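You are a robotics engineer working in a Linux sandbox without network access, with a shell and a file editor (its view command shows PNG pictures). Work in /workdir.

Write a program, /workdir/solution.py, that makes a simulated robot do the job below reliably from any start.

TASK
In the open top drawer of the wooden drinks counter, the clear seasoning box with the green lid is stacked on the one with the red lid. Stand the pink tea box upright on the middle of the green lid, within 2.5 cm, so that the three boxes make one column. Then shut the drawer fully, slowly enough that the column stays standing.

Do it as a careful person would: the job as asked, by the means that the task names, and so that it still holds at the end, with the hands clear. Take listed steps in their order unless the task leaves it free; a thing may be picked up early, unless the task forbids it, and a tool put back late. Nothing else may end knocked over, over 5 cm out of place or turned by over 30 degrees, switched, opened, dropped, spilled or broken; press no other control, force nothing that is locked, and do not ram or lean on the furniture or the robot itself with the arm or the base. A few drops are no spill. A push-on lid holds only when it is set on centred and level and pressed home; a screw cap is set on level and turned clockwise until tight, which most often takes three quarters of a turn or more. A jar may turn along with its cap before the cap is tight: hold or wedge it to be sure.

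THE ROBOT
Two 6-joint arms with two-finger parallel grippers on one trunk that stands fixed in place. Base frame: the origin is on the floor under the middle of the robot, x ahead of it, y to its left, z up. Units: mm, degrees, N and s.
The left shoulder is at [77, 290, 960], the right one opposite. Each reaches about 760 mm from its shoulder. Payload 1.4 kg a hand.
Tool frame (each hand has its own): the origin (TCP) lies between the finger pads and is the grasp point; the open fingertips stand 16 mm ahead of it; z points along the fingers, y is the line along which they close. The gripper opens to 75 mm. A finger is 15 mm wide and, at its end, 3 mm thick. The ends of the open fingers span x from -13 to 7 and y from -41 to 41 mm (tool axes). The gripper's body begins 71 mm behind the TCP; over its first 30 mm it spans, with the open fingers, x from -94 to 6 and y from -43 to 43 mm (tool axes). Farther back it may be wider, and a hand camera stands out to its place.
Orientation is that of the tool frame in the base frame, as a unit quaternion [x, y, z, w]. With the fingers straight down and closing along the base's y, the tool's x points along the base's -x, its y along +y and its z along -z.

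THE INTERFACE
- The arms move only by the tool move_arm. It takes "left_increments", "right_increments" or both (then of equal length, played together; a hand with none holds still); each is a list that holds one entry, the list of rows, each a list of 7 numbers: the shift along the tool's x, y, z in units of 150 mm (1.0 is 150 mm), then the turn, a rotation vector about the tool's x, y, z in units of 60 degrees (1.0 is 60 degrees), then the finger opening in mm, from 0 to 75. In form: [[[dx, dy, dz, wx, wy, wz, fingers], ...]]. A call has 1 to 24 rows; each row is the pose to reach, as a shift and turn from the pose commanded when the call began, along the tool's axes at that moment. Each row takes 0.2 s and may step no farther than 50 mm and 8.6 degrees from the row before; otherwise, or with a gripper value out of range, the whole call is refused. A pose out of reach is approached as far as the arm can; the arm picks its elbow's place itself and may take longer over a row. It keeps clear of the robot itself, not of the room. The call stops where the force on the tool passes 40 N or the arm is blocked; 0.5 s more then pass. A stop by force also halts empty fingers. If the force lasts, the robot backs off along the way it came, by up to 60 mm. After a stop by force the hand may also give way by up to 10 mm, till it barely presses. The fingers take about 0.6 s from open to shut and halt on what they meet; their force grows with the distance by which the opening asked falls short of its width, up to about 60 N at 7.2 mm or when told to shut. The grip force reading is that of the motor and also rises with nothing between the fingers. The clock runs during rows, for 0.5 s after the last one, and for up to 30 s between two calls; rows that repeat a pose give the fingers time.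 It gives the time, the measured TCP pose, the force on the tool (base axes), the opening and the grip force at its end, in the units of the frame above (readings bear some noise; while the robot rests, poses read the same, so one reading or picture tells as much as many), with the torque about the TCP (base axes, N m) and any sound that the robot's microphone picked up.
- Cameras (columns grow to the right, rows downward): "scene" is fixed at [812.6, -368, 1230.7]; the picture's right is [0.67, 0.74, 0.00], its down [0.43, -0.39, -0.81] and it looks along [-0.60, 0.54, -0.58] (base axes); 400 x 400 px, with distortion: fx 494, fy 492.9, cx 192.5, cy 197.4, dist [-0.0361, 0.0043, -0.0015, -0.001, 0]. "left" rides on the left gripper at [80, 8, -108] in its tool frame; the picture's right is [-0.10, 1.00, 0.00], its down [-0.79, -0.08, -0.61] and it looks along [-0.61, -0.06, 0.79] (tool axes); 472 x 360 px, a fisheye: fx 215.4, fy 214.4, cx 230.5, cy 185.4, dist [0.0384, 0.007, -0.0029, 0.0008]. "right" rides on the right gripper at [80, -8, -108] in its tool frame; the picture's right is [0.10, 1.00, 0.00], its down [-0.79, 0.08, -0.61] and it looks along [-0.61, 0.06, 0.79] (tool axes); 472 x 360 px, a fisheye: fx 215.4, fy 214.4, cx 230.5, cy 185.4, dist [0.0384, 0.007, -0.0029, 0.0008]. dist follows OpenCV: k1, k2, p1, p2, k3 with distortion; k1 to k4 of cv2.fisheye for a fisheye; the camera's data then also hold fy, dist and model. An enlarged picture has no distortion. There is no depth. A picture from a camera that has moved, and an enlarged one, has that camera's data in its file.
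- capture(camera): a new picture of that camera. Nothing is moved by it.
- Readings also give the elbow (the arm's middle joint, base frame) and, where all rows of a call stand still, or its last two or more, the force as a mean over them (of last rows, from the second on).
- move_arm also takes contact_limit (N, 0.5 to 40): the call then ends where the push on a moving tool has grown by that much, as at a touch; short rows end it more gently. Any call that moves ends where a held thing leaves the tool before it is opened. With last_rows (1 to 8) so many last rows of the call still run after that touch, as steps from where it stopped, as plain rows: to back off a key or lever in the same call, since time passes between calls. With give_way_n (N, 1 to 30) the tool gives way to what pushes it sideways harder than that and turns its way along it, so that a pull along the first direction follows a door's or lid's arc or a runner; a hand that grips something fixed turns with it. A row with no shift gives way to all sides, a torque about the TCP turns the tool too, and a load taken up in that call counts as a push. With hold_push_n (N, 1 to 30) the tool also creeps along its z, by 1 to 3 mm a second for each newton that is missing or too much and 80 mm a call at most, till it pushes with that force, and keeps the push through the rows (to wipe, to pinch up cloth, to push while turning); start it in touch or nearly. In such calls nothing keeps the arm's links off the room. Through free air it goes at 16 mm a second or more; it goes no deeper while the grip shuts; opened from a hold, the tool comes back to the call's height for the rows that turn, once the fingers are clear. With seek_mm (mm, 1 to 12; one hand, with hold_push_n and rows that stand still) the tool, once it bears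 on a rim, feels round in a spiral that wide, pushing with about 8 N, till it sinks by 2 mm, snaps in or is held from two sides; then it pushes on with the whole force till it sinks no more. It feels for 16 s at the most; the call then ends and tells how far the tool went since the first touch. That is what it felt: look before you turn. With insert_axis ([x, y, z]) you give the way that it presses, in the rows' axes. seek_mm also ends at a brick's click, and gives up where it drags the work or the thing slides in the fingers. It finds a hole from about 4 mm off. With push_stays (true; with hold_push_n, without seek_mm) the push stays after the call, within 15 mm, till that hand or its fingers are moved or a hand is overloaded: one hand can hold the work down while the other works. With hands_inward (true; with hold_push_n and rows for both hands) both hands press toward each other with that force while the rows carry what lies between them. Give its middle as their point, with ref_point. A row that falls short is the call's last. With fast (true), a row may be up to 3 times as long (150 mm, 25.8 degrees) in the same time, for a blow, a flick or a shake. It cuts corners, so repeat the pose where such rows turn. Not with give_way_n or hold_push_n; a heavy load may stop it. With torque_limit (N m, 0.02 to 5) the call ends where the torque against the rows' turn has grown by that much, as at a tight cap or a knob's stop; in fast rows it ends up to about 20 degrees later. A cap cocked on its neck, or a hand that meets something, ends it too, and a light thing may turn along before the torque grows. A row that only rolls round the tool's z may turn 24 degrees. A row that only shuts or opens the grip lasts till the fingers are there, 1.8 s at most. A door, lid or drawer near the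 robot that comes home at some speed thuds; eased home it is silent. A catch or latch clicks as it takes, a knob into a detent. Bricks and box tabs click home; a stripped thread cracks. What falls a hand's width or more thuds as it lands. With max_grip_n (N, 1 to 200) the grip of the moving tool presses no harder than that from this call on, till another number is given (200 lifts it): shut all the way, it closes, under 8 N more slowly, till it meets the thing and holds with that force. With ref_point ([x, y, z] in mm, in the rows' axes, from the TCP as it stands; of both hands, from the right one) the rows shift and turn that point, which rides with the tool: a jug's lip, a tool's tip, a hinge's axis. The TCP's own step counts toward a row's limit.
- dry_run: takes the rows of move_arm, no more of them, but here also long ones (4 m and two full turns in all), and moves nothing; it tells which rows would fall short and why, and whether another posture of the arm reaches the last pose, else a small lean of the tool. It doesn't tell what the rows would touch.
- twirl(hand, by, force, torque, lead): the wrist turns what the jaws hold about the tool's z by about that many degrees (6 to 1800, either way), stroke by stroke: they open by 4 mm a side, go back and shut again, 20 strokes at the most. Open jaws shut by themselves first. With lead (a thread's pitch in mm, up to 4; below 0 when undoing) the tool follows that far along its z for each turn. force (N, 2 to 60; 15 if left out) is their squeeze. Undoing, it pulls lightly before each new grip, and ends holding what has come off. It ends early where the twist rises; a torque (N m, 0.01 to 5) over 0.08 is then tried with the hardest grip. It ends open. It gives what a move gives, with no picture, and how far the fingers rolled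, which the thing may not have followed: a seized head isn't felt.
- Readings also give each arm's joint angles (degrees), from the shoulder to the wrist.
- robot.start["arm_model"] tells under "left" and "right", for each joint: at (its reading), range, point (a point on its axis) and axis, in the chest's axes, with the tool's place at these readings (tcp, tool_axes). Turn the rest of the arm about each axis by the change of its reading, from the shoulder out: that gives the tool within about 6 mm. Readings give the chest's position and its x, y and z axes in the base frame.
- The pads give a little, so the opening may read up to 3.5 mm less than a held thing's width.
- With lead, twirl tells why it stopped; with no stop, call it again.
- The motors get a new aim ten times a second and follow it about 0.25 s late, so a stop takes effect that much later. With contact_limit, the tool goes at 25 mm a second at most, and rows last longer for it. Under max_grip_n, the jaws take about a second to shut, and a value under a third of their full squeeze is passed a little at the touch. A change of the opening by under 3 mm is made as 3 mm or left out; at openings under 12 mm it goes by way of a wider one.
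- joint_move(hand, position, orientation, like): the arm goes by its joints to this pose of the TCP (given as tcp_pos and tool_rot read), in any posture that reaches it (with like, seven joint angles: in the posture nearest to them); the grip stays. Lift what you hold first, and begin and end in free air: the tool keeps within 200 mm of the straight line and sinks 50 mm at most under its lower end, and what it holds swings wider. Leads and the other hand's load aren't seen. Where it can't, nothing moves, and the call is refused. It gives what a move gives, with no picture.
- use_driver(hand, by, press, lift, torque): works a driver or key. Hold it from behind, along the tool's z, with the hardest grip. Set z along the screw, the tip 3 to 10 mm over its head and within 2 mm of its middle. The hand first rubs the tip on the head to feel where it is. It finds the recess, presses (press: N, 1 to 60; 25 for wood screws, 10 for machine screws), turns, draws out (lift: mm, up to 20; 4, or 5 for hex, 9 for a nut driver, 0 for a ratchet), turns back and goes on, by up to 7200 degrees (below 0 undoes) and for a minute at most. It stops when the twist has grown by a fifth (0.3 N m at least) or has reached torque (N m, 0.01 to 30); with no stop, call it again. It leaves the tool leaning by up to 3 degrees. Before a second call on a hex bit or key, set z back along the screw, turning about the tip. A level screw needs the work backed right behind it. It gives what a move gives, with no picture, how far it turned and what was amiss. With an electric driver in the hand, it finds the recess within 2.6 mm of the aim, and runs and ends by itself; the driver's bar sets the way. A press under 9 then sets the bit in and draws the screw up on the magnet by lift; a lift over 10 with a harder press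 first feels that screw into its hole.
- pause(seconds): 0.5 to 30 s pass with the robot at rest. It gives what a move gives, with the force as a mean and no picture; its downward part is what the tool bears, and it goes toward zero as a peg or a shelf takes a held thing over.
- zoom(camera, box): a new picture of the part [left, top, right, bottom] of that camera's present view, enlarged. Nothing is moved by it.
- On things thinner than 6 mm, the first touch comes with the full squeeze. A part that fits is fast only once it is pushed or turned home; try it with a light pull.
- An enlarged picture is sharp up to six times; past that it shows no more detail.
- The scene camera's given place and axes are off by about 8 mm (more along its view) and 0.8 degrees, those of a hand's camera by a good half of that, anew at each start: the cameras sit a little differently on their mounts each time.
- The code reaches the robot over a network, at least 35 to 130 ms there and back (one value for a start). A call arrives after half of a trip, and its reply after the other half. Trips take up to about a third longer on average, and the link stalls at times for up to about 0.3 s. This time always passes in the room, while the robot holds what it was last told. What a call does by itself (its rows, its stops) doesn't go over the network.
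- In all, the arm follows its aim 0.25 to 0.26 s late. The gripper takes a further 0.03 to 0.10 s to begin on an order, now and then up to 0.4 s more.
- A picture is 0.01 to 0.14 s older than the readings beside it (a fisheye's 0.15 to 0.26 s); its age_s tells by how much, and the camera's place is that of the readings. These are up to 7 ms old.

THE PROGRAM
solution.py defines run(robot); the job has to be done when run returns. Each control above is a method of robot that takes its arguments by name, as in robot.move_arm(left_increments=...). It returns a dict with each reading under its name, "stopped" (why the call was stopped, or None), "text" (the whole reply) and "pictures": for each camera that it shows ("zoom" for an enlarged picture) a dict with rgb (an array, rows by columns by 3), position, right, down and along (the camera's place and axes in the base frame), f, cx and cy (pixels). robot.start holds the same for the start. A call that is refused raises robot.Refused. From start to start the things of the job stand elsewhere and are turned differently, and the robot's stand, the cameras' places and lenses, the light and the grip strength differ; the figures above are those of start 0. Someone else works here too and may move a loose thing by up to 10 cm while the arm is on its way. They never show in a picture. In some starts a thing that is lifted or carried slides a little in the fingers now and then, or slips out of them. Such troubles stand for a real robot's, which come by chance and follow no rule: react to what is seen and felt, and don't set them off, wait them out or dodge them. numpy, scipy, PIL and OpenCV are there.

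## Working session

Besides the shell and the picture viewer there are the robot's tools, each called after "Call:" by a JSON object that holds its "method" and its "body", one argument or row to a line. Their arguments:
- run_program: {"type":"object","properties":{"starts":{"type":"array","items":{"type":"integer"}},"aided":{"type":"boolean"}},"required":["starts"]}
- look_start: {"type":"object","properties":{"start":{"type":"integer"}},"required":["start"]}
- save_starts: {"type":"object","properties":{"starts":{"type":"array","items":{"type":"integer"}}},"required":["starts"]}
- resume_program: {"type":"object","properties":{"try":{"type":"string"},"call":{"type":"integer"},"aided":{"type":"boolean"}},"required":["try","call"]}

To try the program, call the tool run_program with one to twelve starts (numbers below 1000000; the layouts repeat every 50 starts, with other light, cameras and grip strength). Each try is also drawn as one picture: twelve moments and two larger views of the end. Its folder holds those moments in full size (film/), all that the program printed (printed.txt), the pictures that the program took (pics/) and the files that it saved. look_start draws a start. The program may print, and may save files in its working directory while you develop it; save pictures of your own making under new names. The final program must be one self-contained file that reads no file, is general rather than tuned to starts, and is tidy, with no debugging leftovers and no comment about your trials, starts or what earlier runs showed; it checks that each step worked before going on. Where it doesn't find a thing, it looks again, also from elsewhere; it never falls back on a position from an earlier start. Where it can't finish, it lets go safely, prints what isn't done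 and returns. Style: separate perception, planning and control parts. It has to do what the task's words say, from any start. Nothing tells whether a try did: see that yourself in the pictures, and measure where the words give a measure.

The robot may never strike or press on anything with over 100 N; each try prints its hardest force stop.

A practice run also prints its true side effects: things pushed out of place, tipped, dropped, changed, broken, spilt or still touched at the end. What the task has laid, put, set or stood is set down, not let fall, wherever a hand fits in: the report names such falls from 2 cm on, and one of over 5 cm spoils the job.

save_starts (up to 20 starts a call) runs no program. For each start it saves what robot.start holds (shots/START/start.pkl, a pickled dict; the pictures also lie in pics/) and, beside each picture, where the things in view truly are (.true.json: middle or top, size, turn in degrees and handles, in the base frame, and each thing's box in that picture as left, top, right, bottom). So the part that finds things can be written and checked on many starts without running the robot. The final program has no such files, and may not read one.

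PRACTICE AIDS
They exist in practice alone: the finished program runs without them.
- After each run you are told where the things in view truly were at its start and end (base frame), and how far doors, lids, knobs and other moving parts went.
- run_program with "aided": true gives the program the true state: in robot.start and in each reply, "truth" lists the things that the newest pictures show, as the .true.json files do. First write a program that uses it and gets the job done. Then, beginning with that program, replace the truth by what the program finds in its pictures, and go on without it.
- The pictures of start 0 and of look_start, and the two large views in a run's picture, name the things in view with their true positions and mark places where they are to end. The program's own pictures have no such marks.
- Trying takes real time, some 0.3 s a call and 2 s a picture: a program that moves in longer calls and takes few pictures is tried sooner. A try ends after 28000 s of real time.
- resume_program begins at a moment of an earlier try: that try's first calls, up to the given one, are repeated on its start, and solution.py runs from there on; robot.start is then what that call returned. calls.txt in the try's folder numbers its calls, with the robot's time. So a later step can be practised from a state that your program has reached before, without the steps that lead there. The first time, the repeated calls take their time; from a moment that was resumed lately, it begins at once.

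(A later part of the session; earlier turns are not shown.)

```bash
cd /workdir; ls; wc -l src/*; cat src/f_job.py
```

```text
b1.py
b2.py
cal.py
cam.py
cov.py
cov2.py
cov3.py
cov4.py
cov_out.txt
d1.py
d2.py
d3.py
d4.py
d5.py
d6.pkl
d6.py
d7.py
d8.py
d9.py
dbg.py
dev.sh
dev2.py
dev3.py
dev4.py
dev5.py
devhooks.py
devlib.py
e1.py
e2.py
e3.py
e4.py
e5.py
e6.py
exp1.py
exp2.py
f1.py
final_v1.py
h_new.pkl
h_old.pkl
held.pkl
hm.py
kin.py
lag.py
m.png
mk.sh
mont.py
ov.py
p1.py
p2.py
p3.py
pics
q1.py
q2.py
q3.py
q4.py
q5.py
q6.py
q7.py
q8.py
q9.py
runs
shots
show.sh
sol.py
sol_old.py
solution.py
src
st.py
start0
sum.sh
t1.py
t2.py
t3.py
t5.py
t6.py
t7.py
t8.py
truth.py
v
   84 src/a2_arm.py
  171 src/a_model.py
  274 src/b_perception.py
  271 src/c_find.py
  390 src/d_plan.py
  126 src/e_control.py
  366 src/f_job.py
 1682 total


# ======================================================================================
# The job
# ======================================================================================

MOST_ROUNDS = 20                  # of looking, planning and acting on the tea box
WELL_CENTRED = 12.0               # the tea box's greatest distance from the middle of the lid
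DRAG_STEP = 12.0                  # between two checks that the dragged box comes along
DRAG_SLIP = 1.1                   # way of the dragging fingertip over that of the box
ROLL_PRESS = 3.5                  # in N: keeps the edge of a rolling box from sliding
PUSH_SPEED = 45.0                 # of the drawer, in mm per second
PUSH_DOUBT = 35.0                 # how far the fingertips may be from where they are reckoned, once the hand is level
CREEP_STEP = 1.6                  # of the drawer, wherever its stop may be
RUNNING_FORCE, JAM_FORCE = 12.0, 30.0     # in N: what moves a drawer if that can't be felt, and what is too much
HOME_PUSH = 8.0                   # in N, beyond the force that moves the drawer, at its stop


class Job:
    """The steps of the job, and what is known so far of the arms and the layout."""

    def __init__(self, robot):
        self.robot = robot
        self.arms = {hand: Arm(robot, hand) for hand in SHOULDERS}
        self.arm, self.layout, self.taken_from = self.arms["right"], None, None
        self.spots, self.spot_grounds, self.failed_drags, self.tried_pushes = None, None, [], []

    @property
    def errors(self):
        """The error of each arm's readings, with the working hand first."""
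        return {arm.hand: arm.error for arm in (self.arm, *self.arms.values())}

    @property
    def here(self):
        """Pose of the working hand in the drawer frame."""
        return inverse(self.layout.frame) @ self.arm.pose

    def space(self, **options):
        return Space(self.layout, self.arm.hand, self.arm.error, self.arm.gap, self.arm.held, **options)

    def scene_view(self):
        return View(self.robot.capture(camera="scene")["pictures"]["scene"])

    # ---------------------------------------------------------------------------- looking

    def find_things(self):
        """Find the drawer, best by the scene camera; failing that by a hand's, from one place after another."""
        found = []
        for hand, arm in self.arms.items():
            found.append(find_drawer(arm.view(self.robot.start["pictures"][hand]), arm.pose @ arm.mount, (2, 1.5)))
            arm.follow([PARKED[hand]], 200)
        view = self.scene_view()
        found.append(find_drawer(view, view.pose, (6, 0.6), [layout.drawer for layout in found if layout]))
        self.layout = next((layout for layout in reversed(found) if layout), None)
        for lookout in LOOKOUTS:
            if self.layout is None:
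                self.arm.follow([lookout], 150)
                self.layout = find_drawer(self.arm.view(), self.arm.pose @ self.arm.mount, (2, 1.5))
        if self.layout is None:
            raise Trouble("the drawer with the green lid was not found")

    def look(self, afresh=False):
        """Bring the layout and the working arm's error up to date; whether the picture allowed it."""
        arm = self.arm
        view = arm.view()
        if arm.held is not None:
            panel = seen_from(arm.pose @ arm.mount, self.layout)["panel"]
            arm.held = find_held(view, arm.mount, arm.held, panel) or arm.held
            view.mask_block(arm.held.moved(inverse(arm.mount)))
        found = track(view, arm.pose @ arm.mount, self.layout, arm.doubt, afresh)
        if found:
            camera, self.layout = found
            arm.error, arm.doubt = difference(camera @ inverse(arm.mount), arm.read), 3.0
        return bool(found)

    def survey(self):
        """Look the drawer over from above, from several places if need be."""
        for near in ((125, 20), (125, 90), (170, -40), (60, 20)):
            self.move(plan_view(self.layout, self.arm.hand, self.arm.error, near))
            if self.look(afresh=True) and self.layout.tea is not None:
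                return
        raise Trouble("the tea box was not found in the drawer")

    # ----------------------------------------------------------------------------- moving

    def way_to(self, goal, berth=BERTH):
        way = self.space().route(self.here, goal, berth)
        if way is None:
            raise Setback("no clear way for the hand")
        return way

    def move(self, goal, speed=130, berth=BERTH):
        """Go to a pose in the open."""
        self.arm.follow(self.layout.frame @ np.array(self.way_to(goal, berth)[1:]), speed)
        self.arm.recalibrate(self.layout.frame @ goal)

    def work_with(self, hand):
        if self.arm.hand != hand and stride(difference(self.arm.pose, PARKED[self.arm.hand])) > 50:
            self.move(inverse(self.layout.frame) @ PARKED[self.arm.hand], 200)
        self.arm = self.arms[hand]

    def travel(self, goal):
        """Go to the pose that goal() gives, and look again wherever the room gets tight."""
        for _ in range(10):
            poses = line(self.way_to(goal()), 10.0)
            gone = 10.0 * np.arange(len(poses))
            tight = (self.space().room(poses) < self.arm.doubt + 0.08 * gone) & (gone > 50)
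            count = tight.argmax() if tight.any() else len(poses)
            self.arm.follow(self.layout.frame @ poses[count - 1:0:-2][::-1], 110)
            if stride(difference(poses[count - 1], self.here)) > 22:
                raise Setback("something held the hand up")
            self.look()
            if count == len(poses) and stride(difference(goal(), poses[-1])) < 12:
                return
        raise Setback("the hand did not get to its place")

    def hover(self, tool, height):
        """Bring the hand to this height over a pose that is given in the tea box's frame."""
        planned = self.layout.tea

        def above(extra):
            if self.layout.tea is None or np.linalg.norm(wrap(self.layout.tea - planned, 180)) > 12:
                raise Setback("the tea box has been moved")
            if abs(self.layout.tea[2] - planned[2]) > 90:
                self.layout.tea[2] = planned[2] + wrap(self.layout.tea[2] - planned[2], 180)
            return shifted(self.layout.blocks()["tea"].pose @ tool, 0, 0, height + extra)

        self.travel(lambda: above(30))
        self.arm.follow([self.layout.frame @ above(8)], 60)
        self.look()
        self.arm.line_up(self.layout.frame @ above(0))
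        return above(-height)

    # ----------------------------------------------------------------------- the tea box

    def pick(self, plan):
        """Grasp the tea box and lift it clear of what it stood on."""
        arm = self.arm
        grasp = self.layout.frame @ self.hover(plan.tool, HOVER - 6)
        arm.advance(grasp, 45)
        if 4 < arm.pose[2, 3] - grasp[2, 3] < 22:
            arm.advance(grasp, 30)
        if arm.pose[2, 3] - grasp[2, 3] < 12:
            arm.grip(0)
        if not arm.grips_tea:
            arm.grip(OPEN)
            arm.follow([shifted(grasp, 0, 0, HOVER)], 60)
            raise Setback("the fingers did not get hold of the tea box")
        box = self.layout.blocks()["tea"]
        arm.held, self.taken_from = Block(inverse(plan.tool), box.half), box.pose
        self.layout = replace(self.layout, tea=None)
        arm.follow([shifted(grasp, 0, 0, 35)], 60)
        self.look()

    def placing(self, box):
        tool = plan_place(self.layout, self.arm.hand, self.arm.error, self.arm.held, box, self.here)
        if tool is None:
            raise Setback("the place for the tea box is out of reach with this grasp")
        return tool

    def carry_to_lid(self, plan):
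        """Raise the held box beside the stack, take it across and stand it on the lid."""
        def target():
            return on_lid(self.layout, plan.yaw_on_lid)

        aside = self.here[1, 3] - self.layout.lid[1]
        beside = shifted(self.placing(target()), 0, aside, CARRY)
        if abs(aside) > 60 and self.space().ease(beside[None, None])[0] >= 0:
            self.travel(lambda: beside)
        self.set_down(target, LID_TOP)

    def set_down(self, target, foot):
        """Stand the held box at the pose that target() gives, let go of it and draw the hand back."""
        arm = self.arm
        self.travel(lambda: shifted(self.placing(target()), 0, 0, CARRY))
        if not arm.lower(self.layout.frame @ self.placing(target())):
            raise Setback("nothing bore the tea box where it was to stand")
        box = self.here @ arm.held.pose
        arm.grip(OPEN)
        self.layout = replace(self.layout, tea=np.r_[box[:2, 3], np.degrees(np.arctan2(box[1, 0], box[0, 0]))],
                              tea_foot=foot)
        arm.follow([drawn_back(arm.pose)], 60)

    def roll_down(self):
        """Set a box that has swung between the fingers on its low edge, and roll it on until it stands."""
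        arm, frame, down = self.arm, self.layout.frame, np.array((0, 0, -ROLL_PRESS))
        tools = plan_roll(self.layout, arm.hand, arm.error, arm.held)
        if tools is None:
            raise Trouble("the tea box hangs askew and cannot be put down")
        self.travel(lambda: shifted(tools[0], 0, 0, CARRY))
        if not arm.lower(frame @ tools[0]):
            raise Setback("nothing bore the tea box where it was to stand")
        arm.held = None
        arm.press_along(frame @ line([*tools, tools[-1]], 7), itertools.repeat(down))
        arm.press_along([arm.pose] * 4, np.linspace(down, 0 * down, 4))
        arm.grip(OPEN)
        arm.follow([drawn_back(arm.pose)], 60)

    def free_hand(self):
        """After a setback, put the tea box down if it is still held, and open the fingers."""
        arm = self.arm
        if arm.held is not None:
            arm.take(self.robot.pause(seconds=1.0))
        if arm.held is not None and arm.grips_tea:
            self.look()
            if plan_place(self.layout, arm.hand, arm.error, arm.held, self.taken_from, self.here) is None:
                self.roll_down()
            else:
                self.set_down(lambda: self.taken_from, self.layout.tea_foot)
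        elif arm.opening != OPEN:
            arm.grip(OPEN)

    def drag(self, plan):
        """Slide the tea box over the drawer's floor by a fingertip on its top, as long as it comes along."""
        arm, frame = self.arm, self.layout.frame
        touch = self.hover(plan.tool, 7)
        tip, down = fingertip(plan.tool), np.array((0, 0, -DRAG_PRESS))
        pull = frame[:3, :3] @ plan.shift * FLOOR_FRICTION * (DRAG_PRESS + TEA_WEIGHT) / np.linalg.norm(plan.shift)
        stations = frame @ line([touch, shifted(touch, *(DRAG_SLIP * plan.shift))], DRAG_STEP)
        self.failed_drags.append(plan)
        arm.advance(stations[0], 25)
        first = transform(self.here, tip)
        arm.press_along([stations[0]] * 6, np.linspace(0 * down, down + pull / 2, 6), tip)
        for start, goal in zip(stations, stations[1:]):
            gone = transform(self.here, tip) - first
            if abs(transform(self.here, tip)[2] - transform(touch, tip)[2]) > 8:
                break
            if np.linalg.norm(gone) > 10 and stays_behind(arm.view(), arm.pose @ arm.mount, self.layout, gone):
                break
            arm.press_along(line([start, goal], 5), itertools.repeat(down + pull), tip)
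        else:
            self.failed_drags.pop()
            self.layout = replace(self.layout, tea=self.layout.tea + plan.shift)
        arm.press_along([arm.pose] * 4, np.linspace(down, 0 * down, 4), tip)
        arm.follow([shifted(arm.pose, 0, 0, 30)], 60)

    def next_step(self):
        """Plan what to do with the tea box; the good spots are worked out anew if their grounds have changed."""
        grounds = np.r_[self.layout.lid[:2] / 6, self.arms["left"].error[3:], self.arms["right"].error[3:]]
        if self.spots is None or np.abs(grounds - self.spot_grounds).max() > 1.2:
            self.spots, self.spot_grounds = good_spots(self.layout, self.errors), grounds
        return plan_step(self.layout, self.errors, self.spots, self.failed_drags)

    def column_stands(self):
        return self.layout.tea_on_lid and np.linalg.norm((self.layout.tea - self.layout.lid)[:2]) < WELL_CENTRED

    def build_column(self):
        plan = self.layout.tea is not None and self.next_step()
        self.work_with(plan.hand if plan else "right")
        for _ in range(MOST_ROUNDS):
            try:
                self.free_hand()
                self.survey()
                if self.column_stands():
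                    return
                if self.layout.tea_size != TEA_SIZE:
                    raise Trouble("the tea box has fallen over")
                plan = self.next_step()
                if plan is None:
                    raise Trouble("no hand can get at the tea box")
                if plan.hand != self.arm.hand:
                    self.work_with(plan.hand)
                elif plan.shift is not None:
                    self.drag(plan)
                else:
                    self.pick(plan)
                    self.carry_to_lid(plan)
            except Setback as setback:
                print(f"Trying again: {setback}.")
        raise Trouble("the tea box did not come to stand on the lid")

    # ------------------------------------------------------------------------ the drawer

    @property
    def tip_depth(self):
        return transform(self.here, (0, 0, TIP))[0]

    @property
    def push_force(self):
        return -self.arm.force @ self.layout.frame[:3, 0]

    def run_drawer_in(self, push):
        """Push the drawer till it is nearly shut; the force with which it runs."""
        forces = []
        for _ in range(25):
            step = min(push.length - PUSH_DOUBT - 5 - self.tip_depth, 40)
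            if step < 5:
                return np.median(forces[-4:]) if len(forces) > 1 else RUNNING_FORCE
            self.arm.advance(self.layout.frame @ push.at(self.tip_depth + step), PUSH_SPEED)
            forces.append(self.push_force)
            if self.push_force > JAM_FORCE:
                break
        raise Setback("the drawer does not run in")

    def creep_to_stop(self, push, running_force):
        """Ease the drawer on, a small step at a time, till it bears against something; how deep that is."""
        was_hard = False
        for _ in range(120):
            before = self.tip_depth
            step = CREEP_STEP * (0.6 if self.push_force > running_force + HOME_PUSH / 2 else 1)
            try:
                self.arm.play([shifted(self.arm.command, *(part * step * self.layout.frame[:3, 0]))
                               for part in (0.25, 0.5, 0.75, 1, 1)])
            except Stop:
                return before
            hard = self.push_force > running_force + HOME_PUSH
            if hard and (self.push_force > JAM_FORCE or (was_hard and self.tip_depth - before < 0.5 * step)):
                return self.tip_depth
            if self.tip_depth > push.length + PUSH_DOUBT + 15:
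                break
            was_hard = hard
        raise Trouble("the drawer's stop was not felt")

    def push_drawer(self):
        """Push the drawer's front with the shut fingers until the drawer bears against its stop."""
        push = plan_push(self.layout, self.errors, self.tried_pushes)
        if push is None:
            raise Trouble("no hand can push the drawer all the way")
        self.tried_pushes.append(push)
        self.work_with(push.hand)
        arm, frame, depth = self.arm, self.layout.frame, 0.0
        if arm.doubt > 20:
            self.move(plan_view(self.layout, arm.hand, arm.error))
            self.look()
        arm.grip(0)
        self.move(plan_stand_off(self.space(), push), berth=BERTH + PUSH_DOUBT)
        try:
            arm.advance(frame @ push.at(-20), PUSH_SPEED)
            depth = self.creep_to_stop(push, self.run_drawer_in(push))
        finally:
            depth = np.clip(max(depth, self.tip_depth), 0, push.length)
            self.layout = self.layout.pushed_in(depth)
            arm.follow([frame @ push.at(depth - 90)], 80)
        if self.layout.opening > PUSH_DOUBT:
            raise Setback(f"the drawer stopped {self.layout.opening:.0f} mm short of shut")

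    def shut_drawer(self):
        for _ in range(3):
            try:
                return self.push_drawer()
            except Setback as setback:
                print(f"Trying again: {setback}.")
        raise Trouble("the drawer could not be pushed home")

    def withdraw(self):
        """Let go of whatever is held, and take the working hand out of the way."""
        if self.layout is not None:
            self.free_hand()
            self.move(inverse(self.layout.frame) @ PARKED[self.arm.hand], 170)


def run(robot):
    job = Job(robot)
    steps = {"finding the drawer": job.find_things,
             "standing the tea box on the green lid": job.build_column,
             "shutting the drawer": job.shut_drawer}
    try:
        for name in list(steps):
            steps[name]()
            del steps[name]
    except (Trouble, robot.Refused) as trouble:
        print(f"Not done: {', '.join(steps)} ({trouble}).")
    try:
        job.withdraw()
    except (Trouble, robot.Refused) as trouble:
        print(f"The hand could not be drawn back all the way: {trouble}.")
```

```bash
cd /workdir; cat src/d_plan.py
```

```text
# ======================================================================================
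# Planning (all poses in the drawer frame)
# ======================================================================================

LEAST_ROOM, LEAST_MARGIN = 7.0, 4.0     # from obstacles (mm) and from the joints' ends (degrees)
LEAST_EASE = -0.5                       # where nothing better is to be had; see Space.ease
BERTH = 25.0                            # that the arm gives to things on its way
GRASP_DEPTH = 26.0                      # of the TCP under the top of the tea box
HOVER = GRASP_DEPTH + TIP + 14.0        # of the TCP over its place in the grasp
CARRY = 32.0                            # of the carried box over the lid
DRAG_INSET = 11.0                       # of the dragging fingertip from the edge of the box's top
DRAG_PRESS = 5.5                        # of that fingertip, in N
STAND_OFF = 40.0                        # of the fingertips, at the least, from the drawer's front before they push
VIEW_HEIGHT = 885.0                     # of the TCP while its camera looks the drawer over
CHANGE_OF_HANDS = 0.2                   # merit that the other hand has to gain over the one named first


def tool_pose(position, yaw=0.0, lean=0.0, roll=0.0):
    """Fingers down and the camera behind them; lean points them ahead and roll to the left."""
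    return pose(position, turn(0, 0, yaw) @ turn(roll, 0, 0) @ turn(0, -lean, 0) @ np.diag([-1.0, 1.0, -1.0]))


def shifted(poses, *shift):
    return pose(shift) @ poses


def difference(goal, start):
    """Shift and rotation vector that lead from one pose to the other."""
    return np.r_[goal[:3, 3] - start[:3, 3], turn_vector(goal[:3, :3] @ start[:3, :3].T)]


def stride(change):
    return max(np.linalg.norm(change[:3]), 4 * np.linalg.norm(change[3:]))


def line(corners, step):
    """Poses along straight lines through the corners, from the first on."""
    poses = [corners[0]]
    for start, goal in zip(corners, corners[1:]):
        change = difference(goal, start)
        count = max(1, int(np.ceil(stride(change) / step)))
        poses += [nudged(start, change * index / count) for index in range(1, count + 1)]
    return np.array(poses)


class Space:
    """Reach and clearance of one arm in a layout; held is the tea box in the tool frame."""

    def __init__(self, layout, hand, error, gap=OPEN, held=None, ignore=(), least_room=LEAST_ROOM):
        self.frame, self.hand, self.error, self.least_room = layout.frame, hand, error, least_room
        edge = layout.opening - OVERHANG
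        blocks = layout.blocks()
        blocks["crockery"] = Block.spanning((edge + 15, edge + 500), (-700, 700), (WORKTOP_TOP, 970))
        blocks["counter"] = Block.spanning((layout.opening - 30, edge + 500), (-700, 700), (0, PANEL_FOOT))
        for side in (-1, 1):
            blocks[f"doors {side}"] = Block.spanning((layout.opening - 35, edge + 500), (side * 200, side * 700),
                                                     (0, WORKTOP_UNDER))
        blocks["handle"] = Block.spanning((-35, 0), (-90, 90), (690, 712))
        blocks["beam"], blocks["trunk"] = (part.moved(inverse(self.frame)) for part in (BEAM, TRUNK))
        self.blocks = {name: block for name, block in blocks.items() if name not in ignore}
        self.points, self.radii = hand_balls(hand, gap)
        if held is not None:
            points = grid(np.linspace(-1, 1, 7), (-1, 0, 1), (-1, 0, 1)) * held.half
            self.points = np.vstack([self.points, transform(held.pose, points)])
            self.radii = np.r_[self.radii, np.zeros(len(points))]

    def margin(self, tools):
        """Distance of the joints from their ends at each of these poses."""
        return Posture(self.hand, nudged(self.frame @ tools, -self.error)).margin

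    def room(self, tools, names=None):
        """Clearance of the arm, from all bodies or from the named ones, at each of these poses."""
        middles, radii = Posture(self.hand, self.frame @ tools).balls()
        points = np.concatenate([self.points @ np.swapaxes(tools[..., :3, :3], -1, -2) + tools[..., None, :3, 3],
                                 transform(inverse(self.frame), middles)], -2)
        radii = np.r_[self.radii, radii]
        return np.min([(self.blocks[name].distance(points) - radii).min(-1) for name in names or self.blocks], 0)

    def reach(self, tools):
        """How easily each row of poses is reached: under 0 it is not, and 1 is with room to spare."""
        return np.minimum((self.margin(tools).min(-1) - LEAST_MARGIN) / 5, 1)

    def ease(self, tools):
        """The same, with clearance taken into account."""
        ease = self.reach(tools)
        for column in range(tools.shape[1]):
            able = ease >= LEAST_EASE
            if able.any():
                ease[able] = np.minimum(ease[able], (self.room(tools[able, column]) - self.least_room) / 8)
        return ease

    def route(self, start, goal, berth=BERTH):
        """Corners of a short way between two poses that keeps clear, by this berth where it can; or None."""
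        ends = np.array([start, goal])
        rooms, least_margin = self.room(ends), min(LEAST_MARGIN, self.margin(ends).min())

        def lack(poses):
            """By how much the poses fall short of the reach and room that are wanted, less so near the ends."""
            from_ends = np.linalg.norm(poses[..., None, :3, 3] - ends[:, :3, 3], axis=-1)
            wanted = np.minimum((rooms + 0.1 * from_ends).min(-1), berth)
            return np.maximum(np.maximum(wanted - self.room(poses), 4 * (least_margin - self.margin(poses))), 0)

        way = line(ends, max(18.0, stride(difference(goal, start)) / 14))
        if len(way) < 3 or lack(line(ends, 10.0)).max() < 2:
            return ends
        offsets = grid(*[(0, -1, 1)] * 3)
        for step in (45, 45, 30, 20, 13, 8, 5, 3):
            options = np.array([shifted(way[1:-1], *(step * offset)) for offset in offsets]).swapaxes(0, 1)
            way[1:-1] = tautest(start, options, goal, 5 * lack(options) ** 2)
        poses = line(way, 10.0)
        clear = self.room(poses).min() > min(rooms.min(), LEAST_ROOM) - 2.5
        return way if clear and self.margin(poses).min() > min(least_margin, 1) - 1 else None


def tautest(start, options, goal, costs):
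    """One pose of each row of options, so that they cost least and make short, even steps from start to goal."""
    def strain(first, second):
        squares = ((first[:, None, :3, 3] - second[:, :3, 3]) ** 2).sum(-1)
        return squares * (1 + squares / 2500)

    totals, choices = strain(start[None], options[0])[0] + costs[0], []
    for before, row, cost in zip(options, options[1:], costs[1:]):
        sums = totals[:, None] + strain(before, row)
        choices.append(sums.argmin(0))
        totals = sums.min(0) + cost
    chosen = [np.argmin(totals + strain(goal[None], options[-1])[0])]
    for choice in reversed(choices):
        chosen.insert(0, choice[chosen[0]])
    return options[np.arange(len(options)), chosen]


@dataclass
class Plan:
    """A hand and its pose in the tea box's frame: for a grasp, or for a fingertip on the top."""
    hand: str
    tool: np.ndarray
    merit: float
    yaw_on_lid: float = None          # if the box is grasped
    shift: np.ndarray = None          # if it is dragged


def on_lid(layout, yaw):
    """Pose of the tea box as it is to stand on the lid."""
    return level_pose(*layout.lid[:2], layout.lid[2] + yaw, LID_TOP + TEA_SIZE[2] / 2)


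def drawn_back(tools):
    return tools @ pose((0, 0, -HOVER - 10))


def graded(ease):
    """The merit of an ease: much less where reach or room are short, and none where they are too short."""
    return np.where(ease >= LEAST_EASE, ease - 0.8 * (ease < 0), -np.inf)


def plan_pick(layout, errors):
    """The best grasp of the tea box, where it stands, with which a hand also reaches the lid; or None."""
    flips = [flip for flip in (0, 180) if abs(wrap(layout.tea[2] + flip)) < 125]
    ways = grid(flips, range(-30, 46, 3), range(-40, 41, 8))
    grasps = np.array([tool_pose((along, 0, TEA_SIZE[2] / 2 - GRASP_DEPTH), flip, lean) for flip, lean, along in ways])
    costs = (ways[:, 2] / 36) ** 2 + np.abs(ways[:, 1]) / 150
    taking = layout.blocks()["tea"].pose @ grasps
    taking = np.stack([taking, shifted(taking, 0, 0, HOVER)], 1)
    best = None
    for yaw, (rank, hand) in itertools.product((0, -15, 15), enumerate(errors)):
        space = Space(layout, hand, errors[hand], ignore=("tea",))
        placing = np.array([on_lid(layout, yaw + flip) for flip in ways[:, 0]]) @ grasps
        tools = np.concatenate([taking, np.stack([placing, shifted(placing, 0, 0, CARRY), drawn_back(placing)], 1)], 1)
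        cost, to_beat = costs + abs(yaw) / 25 + rank * CHANGE_OF_HANDS, best.merit if best else -np.inf
        hopeful = np.flatnonzero(graded(space.reach(tools)) - cost > to_beat)
        if len(hopeful):
            merits = graded(space.ease(tools[hopeful])) - cost[hopeful]
            if merits.max() > to_beat:
                index = hopeful[merits.argmax()]
                best = Plan(hand, grasps[index], merits.max(), yaw_on_lid=yaw + ways[index, 0])
    return best


def can_lift_out(layout, error, pick):
    """Whether the grasped box has a way up between the drawer's front and the worktop."""
    box = layout.blocks()["tea"]
    space = Space(replace(layout, tea=None), pick.hand, error, TEA_SIZE[1], Block(inverse(pick.tool), box.half))
    return space.route(shifted(box.pose @ pick.tool, 0, 0, CARRY),
                       shifted(on_lid(layout, pick.yaw_on_lid) @ pick.tool, 0, 0, CARRY)) is not None


def plan_place(layout, hand, error, held, box, here):
    """The tool pose that best stands the held box at this pose or close to it; or None.

    A pose over which the hand hovers already is preferred.
    """
    ways = grid((-8, 0, 8), (-8, 0, 8), range(-24, 25, 8), range(-12, 13, 3))
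    tools = np.array([box @ level_pose(*way[:3]) @ pose(axes=turn(0, way[3], 0)) for way in ways]) @ inverse(held.pose)
    ease = Space(layout, hand, error).ease(np.stack([tools, shifted(tools, 0, 0, CARRY), drawn_back(tools)], 1))
    merits = np.where(ease > LEAST_EASE, 2 * np.minimum(ease, 0.5), -np.inf) - np.abs(ways) @ (0.08, 0.12, 0.02, 0.15)
    merits -= [0.06 * min(stride(difference(shifted(tool, 0, 0, CARRY), here)), 20) for tool in tools]
    return tools[merits.argmax()] if np.isfinite(merits.max()) else None


def rolling(held, leans, on_end):
    """Tool poses that roll the held box about its low edge till it stands upright, or on its end.

    The hand's lean changes from the first of the leans to the second. The box ends up with its middle over the origin.
    """
    box = tool_pose((0, 0, 0), 0, leans[0]) @ held.pose
    tilt = np.degrees(np.arctan2(box[0, 2], box[2, 2]))
    edge = transform(box, held.half * (-np.sign(box[2, 0]), 0, -1))
    whole = 90 * np.sign(tilt) * on_end - tilt
    pivot = turn(0, whole, 0) @ (edge - box[:3, 3]) * (1, 0, 0)
    return np.array([tool_pose(pivot - turn(0, part * whole, 0) @ edge, 0, np.interp(part, (0, 1), leans))
                     for part in np.linspace(0, 1, 6)])


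def plan_roll(layout, hand, error, held):
    """Tool poses by which a box that hangs askew is stood on the floor, upright if at all possible; or None."""
    places = grid(range(100, 241, 10), -np.sign(layout.lid[1]) * np.array((45, 60, 75, 90)), (-15, 0, 15))
    frames, leans = np.array([level_pose(*place, FLOOR) for place in places]), grid(*[range(-24, 49, 8)] * 2)
    empty, laden = (Space(layout, hand, error, held=load, ignore=("floor",)) for load in (None, held))
    for on_end in (False, True):
        tools = np.concatenate([frames[:, None] @ rolling(held, pair, on_end) for pair in leans])
        ease = empty.ease(np.concatenate([tools[:, [0, 2, 4, 5]], drawn_back(tools[:, 5:])], 1))
        able = np.flatnonzero(ease > LEAST_EASE)
        if len(able):
            starts = np.stack([tools[able, 0], shifted(tools[able, 0], 0, 0, CARRY)], 1)
            merits = np.minimum(ease[able], laden.ease(starts))
            if merits.max() > LEAST_EASE:
                costs = ((places[:, 0] - 175) / 70) ** 2 + np.abs(places[:, 2]) / 50 + np.abs(np.diff(leans)) / 200
                return tools[able[np.argmax(merits - costs.ravel()[able])]]
    return None


def good_spots(layout, errors):
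    """Rows of u, v and merit for the places beside the stack from which the tea box could be picked."""
    layout, us, spots = replace(layout, tea_size=TEA_SIZE, tea_foot=FLOOR), np.arange(135, 241, 15), []
    for v in -np.sign(layout.lid[1]) * np.array((48, 65, 84)):
        picks = [plan_pick(replace(layout, tea=np.array([u, v, 0.0])), errors) for u in us]
        merits = np.convolve([pick.merit if pick else -2.5 for pick in picks], (0.25, 0.5, 0.25), "valid")
        spots += [(u, v, merit) for u, merit, pick in zip(us[1:], merits, picks[1:]) if pick]
    return np.array(spots)


def worth(place, spots):
    """The merit of the best spot near a place, less something for the way to it."""
    return np.max(spots[:, 2] - np.linalg.norm(spots[:, :2] - place[:2], axis=1) / 30)


def drag_goals(layout, spots):
    """(worth, shift) of the straight slides that leave the tea box in a better place, best first."""
    blocks = layout.blocks()
    rim = transform(blocks["tea"].pose, grid(np.linspace(-1, 1, 9), (-1, 0, 1), (0,)) * blocks["tea"].half)

    def room(shift):
        return min(blocks[name].distance(rim + shift).min() for name in ("front", "left wall", "right wall", "stack"))

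    shifts = [np.r_[spot[:2] - layout.tea[:2], 0] for spot in spots]
    shifts += [length * turn(0, 0, angle)[:, 0] for angle in range(0, 360, 15) for length in (15, 25, 40, 60)]
    goals = [(worth(layout.tea + shift, spots) - np.linalg.norm(shift) / 250, shift) for shift in shifts
             if np.linalg.norm(shift) > 12 and all(room(part * shift) > min(room(0), 8) - 1 for part in (0.3, 0.6, 1))]
    least = min(worth(layout.tea, spots) + 0.3, spots[:, 2].max() - 0.6)
    return sorted((goal for goal in goals if goal[0] > least), key=lambda goal: -goal[0])


def fingertip(tool):
    """The corner, in the tool frame, by which the upper finger of an open hand that leans this way touches a top."""
    return np.array([-7 * np.sign(tool[2, 0]), OPEN / 2 * np.sign(tool[2, 1]), TIP])


def touches_on_top(box):
    """Tool poses with one fingertip on the box's top and the other beside it, the points touched, and their costs.

    Poses and points are given in the box's frame.
    """
    places = grid(range(-52, 53, 13), np.array((-1, 0, 1)) * (box.half[1] - DRAG_INSET), (box.half[2],))
    body, hand = Block(pose(), box.half), hand_balls("right", OPEN)[0]
    tools, points, costs = [], [], []
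    for yaw, lean, roll in grid(range(-105, 106, 15), range(-32, 41, 8), (-27, -20, -11, 11, 20, 27)):
        tool = tool_pose((0, 0, 0), yaw, lean, roll)
        tool = tool @ pose(-fingertip(tool))
        lower_finger = transform(tool, hand[hand[:, 1] * roll < 0])
        for place in places[body.distance(places[:, None] + lower_finger).min(1) > LEAST_ROOM]:
            tools.append(shifted(tool, *place))
            points.append(place)
            costs.append((place[0] / 70) ** 2 + (lean / 70) ** 2 + abs(yaw) / 100 + 0.6 * (abs(roll) != 20)
                         + 0.3 * (roll * place[1] <= 0))
    return np.array(tools), np.array(points), np.array(costs)


def steadiness(box, points, shift):
    """How many times as hard the box could be pulled, at these points of its top, before it tips."""
    way = shift[:2] @ box.pose[:2, :2] / np.linalg.norm(shift) + 1e-9
    ahead = box.half[:2] - np.sign(way) * points[:, :2]
    upright = DRAG_PRESS * ahead + TEA_WEIGHT * box.half[:2]
    tipping = FLOOR_FRICTION * (DRAG_PRESS + TEA_WEIGHT) * 2 * box.half[2] * np.abs(way)
    return np.where(ahead > 8 + 20 * np.abs(way), upright / tipping, 0).min(1)


def plan_drag(layout, errors, spots, failures, least_ease):
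    """The best way to slide the tea box toward the spots by a fingertip on its top, or None.

    The hand is not readily leant as it was in drags that have failed.
    """
    box = layout.blocks()["tea"]
    touches, points, costs = touches_on_top(box)
    for failure in failures:
        costs += np.linalg.norm(touches[:, 2, :3] - failure.tool[2, :3], axis=1) < 0.05
    starts, goals, best = box.pose @ touches, drag_goals(layout, spots), None
    for rank, hand in enumerate(errors):
        space = Space(layout, hand, errors[hand], ignore=("tea",))
        ease = space.ease(np.stack([starts, shifted(starts, 0, 0, 30)], 1))
        for value, shift in goals:
            steady, to_beat = steadiness(box, points, shift), best.merit if best else -np.inf
            gain = value - costs + np.minimum(steady - 1.6, 0) - rank * CHANGE_OF_HANDS
            hopeful = np.flatnonzero((ease >= least_ease) & (steady > 1.3) & (ease + gain > to_beat))
            if len(hopeful):
                ends = shifted(starts[hopeful], *(1.2 * shift))
                both = np.minimum(ease[hopeful], space.ease(np.stack([ends, shifted(ends, 0, 0, 30)], 1)))
                merits = np.where(both >= least_ease, both + gain[hopeful], -np.inf)
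                if merits.max() > to_beat:
                    best = Plan(hand, touches[hopeful[merits.argmax()]], merits.max(), shift=shift)
    return best


def plan_step(layout, errors, spots, failures):
    """What to do with the tea box next: to pick it or, from where that is awkward, to drag it; or None."""
    pick = plan_pick(layout, errors)
    if pick and not can_lift_out(layout, errors[pick.hand], pick):
        pick = None
    if layout.tea_on_lid or not len(spots):
        return pick
    if pick and max(pick.merit + 0.9, worth(layout.tea, spots) + 0.3) > spots[:, 2].max():
        return pick
    return (plan_drag(layout, errors, spots, failures, 0) or pick
            or plan_drag(layout, errors, spots, failures, LEAST_EASE))


def plan_view(layout, hand, error, near=(125, 20)):
    """A pose over the drawer from which this hand's camera sees into it."""
    ways = grid(range(35, 176, 15), range(-70, 111, 15), (-30, -15, 0), (0, 8, 16, 24))
    tools = np.array([tool_pose((u, v, VIEW_HEIGHT), yaw, lean) for u, v, yaw, lean in ways])
    costs = (((ways - (*near, 0, 0)) / (60, 60, 40, 25)) ** 2).sum(1)
    return tools[np.argmax(4 * Space(layout, hand, error, least_room=35).ease(tools[:, None]) - costs)]


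@dataclass
class Push:
    """A hand and its poses, with the shut fingertips on the drawer's front, before and after it is shut."""
    hand: str
    first: np.ndarray
    last: np.ndarray
    length: float

    def at(self, depth):
        part = np.clip(depth / max(self.length, 1), 0, 1)
        between = nudged(self.first, part * difference(self.last, self.first))
        return shifted(between, depth - part * self.length, 0, 0)


def plan_push(layout, errors, failures):
    """The push that shuts the drawer with the most room and reach to spare, unlike those that have failed; or None."""
    aims = grid(range(-45, 46, 15), range(10, 91, 10))
    drawer, best = ("panel", "handle", "front", "left wall", "right wall", "floor", "lid", "stack", "tea"), None
    for hand in SHOULDERS:
        before = Space(layout, hand, errors[hand], gap=0)
        behind = Space(layout, hand, errors[hand], gap=0, ignore=drawer, least_room=20)
        for v, z, spin in itertools.product(range(-135, 136, 45), (660, 745), (0, -90, 90, 180)):
            tools = np.array([tool_pose((0, v, z), *aim) @ pose((0, 0, -TIP), turn(0, 0, spin)) for aim in aims])
            lever = np.linalg.norm((tools[:, :3, :3] @ ((0, 0, TIP) - WRIST))[:, 1:], axis=1)
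            firsts = before.ease(np.stack([shifted(tools, -back, 0, 0) for back in (16, STAND_OFF)], 1))
            lasts = np.minimum(behind.ease(shifted(tools, layout.opening, 0, 0)[:, None]),
                               behind.reach(shifted(tools, layout.opening + 20, 0, 0)[:, None]))
            lasts[before.room(shifted(tools, -16, 0, 0), ("panel", "handle")) < LEAST_ROOM] = -1
            firsts, lasts = (np.where(ease >= 0, ease - lever / 80, -np.inf) for ease in (firsts, lasts))
            firsts += np.minimum(before.room(shifted(tools, -STAND_OFF, 0, 0)), 30) / 20
            for failure in failures:
                firsts -= (failure.hand == hand) * (1 + (tools[:, :3, 0] @ failure.first[:3, 0] > 0.7))
            merits = firsts[:, None] + lasts - np.linalg.norm(aims[:, None] - aims, axis=-1) / 100 - abs(v) / 500
            first, last = np.unravel_index(merits.argmax(), merits.shape)
            if merits[first, last] > (best[0] if best else -np.inf):
                ends = [tools[first], shifted(tools[last], layout.opening, 0, 0)]
                if behind.ease(line(ends, 40)[None])[0] >= 0:
                    best = (merits[first, last], Push(hand, *ends, layout.opening))


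def plan_stand_off(space, push):
    """The pose with the most room from which the hand can go straight into the push."""
    tools = np.array([push.at(-STAND_OFF - extra) for extra in (0, 10, 20, 30)])
    return tools[np.argmax(np.where(space.reach(tools[:, None]) > 0.5, space.room(tools), -np.inf))]
```

```bash
cd /workdir; cat src/e_control.py; cat dev.sh; cat devhooks.py; cat show.sh sum.sh; ls runs | tail -20
```

```text
# ======================================================================================
# Control
# ======================================================================================

ROW_TIME, MOST_ROWS, LONGEST_ROW = 0.2, 24, 34.0        # of a call to move_arm
GRIP_FORCE = 16.0                                       # in N: holds the tea box and doesn't dent it
PARKED = {"left": tool_pose((235, 310, 1000)), "right": tool_pose((235, -310, 1000))}
LOOKOUTS = [tool_pose((x, y, 1010), yaw, 10)             # of the right hand, in the search for the drawer
            for x, y, yaw in ((420, -120, 20), (480, -30, 40), (380, 30, 0), (450, -220, -25))]


class Arm:
    """One arm, moved by its true poses in the base frame.

    error leads from the readings to those poses, and doubt is how far off it may have got since the last look.
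    """

    def __init__(self, robot, hand):
        self.robot, self.hand = robot, hand
        self.take(robot.start)
        self.command, self.opening, self.held = self.read, OPEN, None
        self.error, self.doubt = np.zeros(6), 30.0
        picture = robot.start["pictures"][hand]
        self.given_mount = inverse(self.read) @ View(picture).pose
        mount = find_mount(picture, self.read)
        self.mount = self.given_mount if mount is None else mount

    def take(self, reply):
        self.read = pose(reply[self.hand + "_tcp_pos"], Rotation.from_quat(reply[self.hand + "_tool_rot"]).as_matrix())
        self.gap, self.force = reply[self.hand + "_finger_gap"], np.array(reply[self.hand + "_wrist_force"])

    @property
    def pose(self):
        return nudged(self.read, self.error)

    @property
    def lag(self):
        return difference(self.read, self.command)

    @property
    def grips_tea(self):
        return self.opening == 0 and -8 < self.gap - TEA_SIZE[1] < 5

    def view(self, picture=None):
        """A picture of the hand's camera, new unless one is given."""
        view = View(picture or self.robot.capture(camera=self.hand)["pictures"][self.hand])
        view.mask_hand(self.mount, self.gap)
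        self.read = view.pose @ inverse(self.given_mount)
        return view

    def play(self, aims, **options):
        """Command these poses of the readings, a row for each and more where they lie far apart."""
        aims = line([self.command, *aims], LONGEST_ROW)[1:]
        for first in range(0, len(aims), MOST_ROWS):
            part, before, lag = aims[first:first + MOST_ROWS], self.read, self.lag
            steps = inverse(self.command) @ part
            rows = [[*(step[:3, 3] / 150).tolist(), *(turn_vector(step[:3, :3]) / 60).tolist(), float(self.opening)]
                    for step in steps]
            reply = self.robot.move_arm(**{self.hand + "_increments": [rows]}, **options)
            self.take(reply)
            self.command = part[-1]
            self.doubt = min(self.doubt + 0.04 * stride(difference(self.read, before)), max(self.doubt, 18))
            if reply["stopped"]:
                self.command = self.read
                raise Stop(reply["stopped"])
            if "out of reach" in reply["text"]:
                self.command = nudged(self.read, -lag)
                raise Setback("a pose was out of reach")
            if self.held is not None and not self.grips_tea:
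                raise Setback("the tea box has left the fingers")

    def aim(self, goal, way, force=(0, 0, 0), tip=(0, 0, 0)):
        """The command that brings the tool, going this way, to a true pose where its tip pushes with a force."""
        if self.held is not None:
            force, tip = (0, 0, TEA_WEIGHT), self.held.pose[:3, 3]
        goal = nudged(goal, -self.error)
        return Posture(self.hand, goal).overshoot(way, np.array(force), transform(goal, tip)) @ goal

    def follow(self, corners, speed):
        """Go through these true poses in free air."""
        poses = line([self.pose, *corners], speed * ROW_TIME)
        aims = [self.aim(goal, difference(goal, start)) for start, goal in zip(poses, poses[1:])]
        self.play([self.aim(poses[0], difference(poses[1], poses[0])), *aims, aims[-1]])

    def recalibrate(self, goal):
        """Mend the record of the command, which a stop may have spoilt, after a free move to this pose."""
        miss = difference(goal, self.pose)
        if stride(miss) > 10:
            self.command = nudged(self.command, -miss)

    def advance(self, goal, speed):
        """Go to a true pose with the command as far ahead of the tool as it is now."""
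        aims = line([self.command, nudged(goal, -self.error - self.lag)], speed * ROW_TIME)
        self.play([*aims[1:], aims[-1]])

    def line_up(self, goal):
        """Creep down to a near pose till the fingers straddle it; not back up, where friction makes steps unsure."""
        for _ in range(5):
            goal = shifted(goal, 0, 0, min(self.pose[2, 3] - goal[2, 3], 0))
            miss = difference(goal, self.pose)
            if abs(miss[:3] @ goal[:3, 1]) < 1.5 and stride(miss) < 6:
                return
            self.advance(goal, 40)

    def press_along(self, goals, forces, tip=(0, 0, 0)):
        """Take the tip through true poses, a row for each, while it pushes with these forces."""
        way = difference(goals[-1], goals[0])
        self.play([self.aim(goal, way, force, tip) for goal, force in zip(goals, forces)])

    def lower(self, goal):
        """Lower the held box toward a true pose until something bears it; whether something did."""
        self.follow([shifted(goal, 0, 0, 16)], 50)
        stalls = 0
        for _ in range(10):
            height = self.pose[2, 3] - goal[2, 3]
            self.advance(shifted(goal, 0, 0, height - 7), 25)
            stalls = stalls + 1 if self.pose[2, 3] - goal[2, 3] > height - 2.5 else 0
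            if stalls > (height > 7) + (height > 12):
                return True
        return False

    def grip(self, opening):
        self.opening, self.held = opening, None
        self.play([self.command] * 6, max_grip_n=GRIP_FORCE)
sh mk.sh; cat sol.py devhooks.py dev2.py > solution.py; python -c "import solution"


# ---- dev hooks ----
import pickle as _pk, time as _time
np.set_printoptions(suppress=True, precision=1, linewidth=200)
_LOG=[]
class _Wrap:
    def __init__(s,r): s._r=r; s.start=r.start; s.Refused=r.Refused; _LOG.append(('start',{},r.start)); s.n=0
    def __getattr__(s,k):
        f=getattr(s._r,k)
        def g(**kw):
            r=f(**kw); s.n+=1; _LOG.append((k,kw,r))
            if k=='move_arm':
                for h in('left','right'):
                    if h+'_increments' in kw:
                        rows=kw[h+'_increments'][0]
                        print('   #%d t%.1f %s rows %d d %s'%(s.n,r['t'],h,len(rows),np.array(rows[-1][:3])*150),'at',r[h+'_tcp_pos'],'F',r[h+'_wrist_force'],'gap',r[h+'_finger_gap'],r[h+'_grasp_force'],{a:b for a,b in kw.items() if 'incr' not in a} or '',r['stopped'] or '',
                              [l for l in r['text'].split('\n') if not l.startswith(('t:','left_','right_','chest','left joints','right joints','truth'))and l] or '')
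            return r
        return g
def _draw(view,blocks,s=2):
    im=cv2.resize(np.ascontiguousarray(view.rgb[...,::-1]),None,fx=s,fy=s,interpolation=cv2.INTER_CUBIC)
    o=Outline(view,blocks)
    if o.points:
        off=o.search(3)
        for p,f in zip(o.pixels,off):
            cv2.circle(im,tuple(((p+.5)*s).astype(int).tolist()),1,(255,255,0) if abs(f)<2 else (0,0,255),-1)
    return im
def _truth(name='lotus tea box'):
    for k,kw,r in _LOG[::-1]:
        t=r.get('truth')
        if t:
            for x in (t['things'] if isinstance(t,dict) else t):
                if x['name']==name: return x
# usage: show.sh run [grep pattern]
sed 's/np.float64//g; s/array//g; s/  */ /g; s/\[ /[/g; s/ \]/]/g' runs/$1/dev.txt | grep -E "${2:-.}" | cut -c1-${3:-260}
for r in runs/$1*; do r=$(basename $r); echo "== $r"; sh show.sh $r "^push|limit at|PLAN|Trying|Not done|FAIL" 120 | awk '{ if ($1=="push") printf "%s(%s) ", $2, $(NF-2); else if ($1=="PLAN") printf "[%s %s %s] ", $2,$3,($0 ~ /shift None/ ? "pick":"") ; else if ($1=="LOOK") printf "F%s ",$2; else print substr($0,1,110) }' | tr -d '[' ; echo; done
022_start25
022_start29
023_start30
023_start31
023_start32
023_start33
023_start34
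024_start30
024_start32
026_start15
026_start30
026_start32
026_start7
026_start8
026_start80
027_start0
027_start7
028_start21
028_start30
028_start7
```

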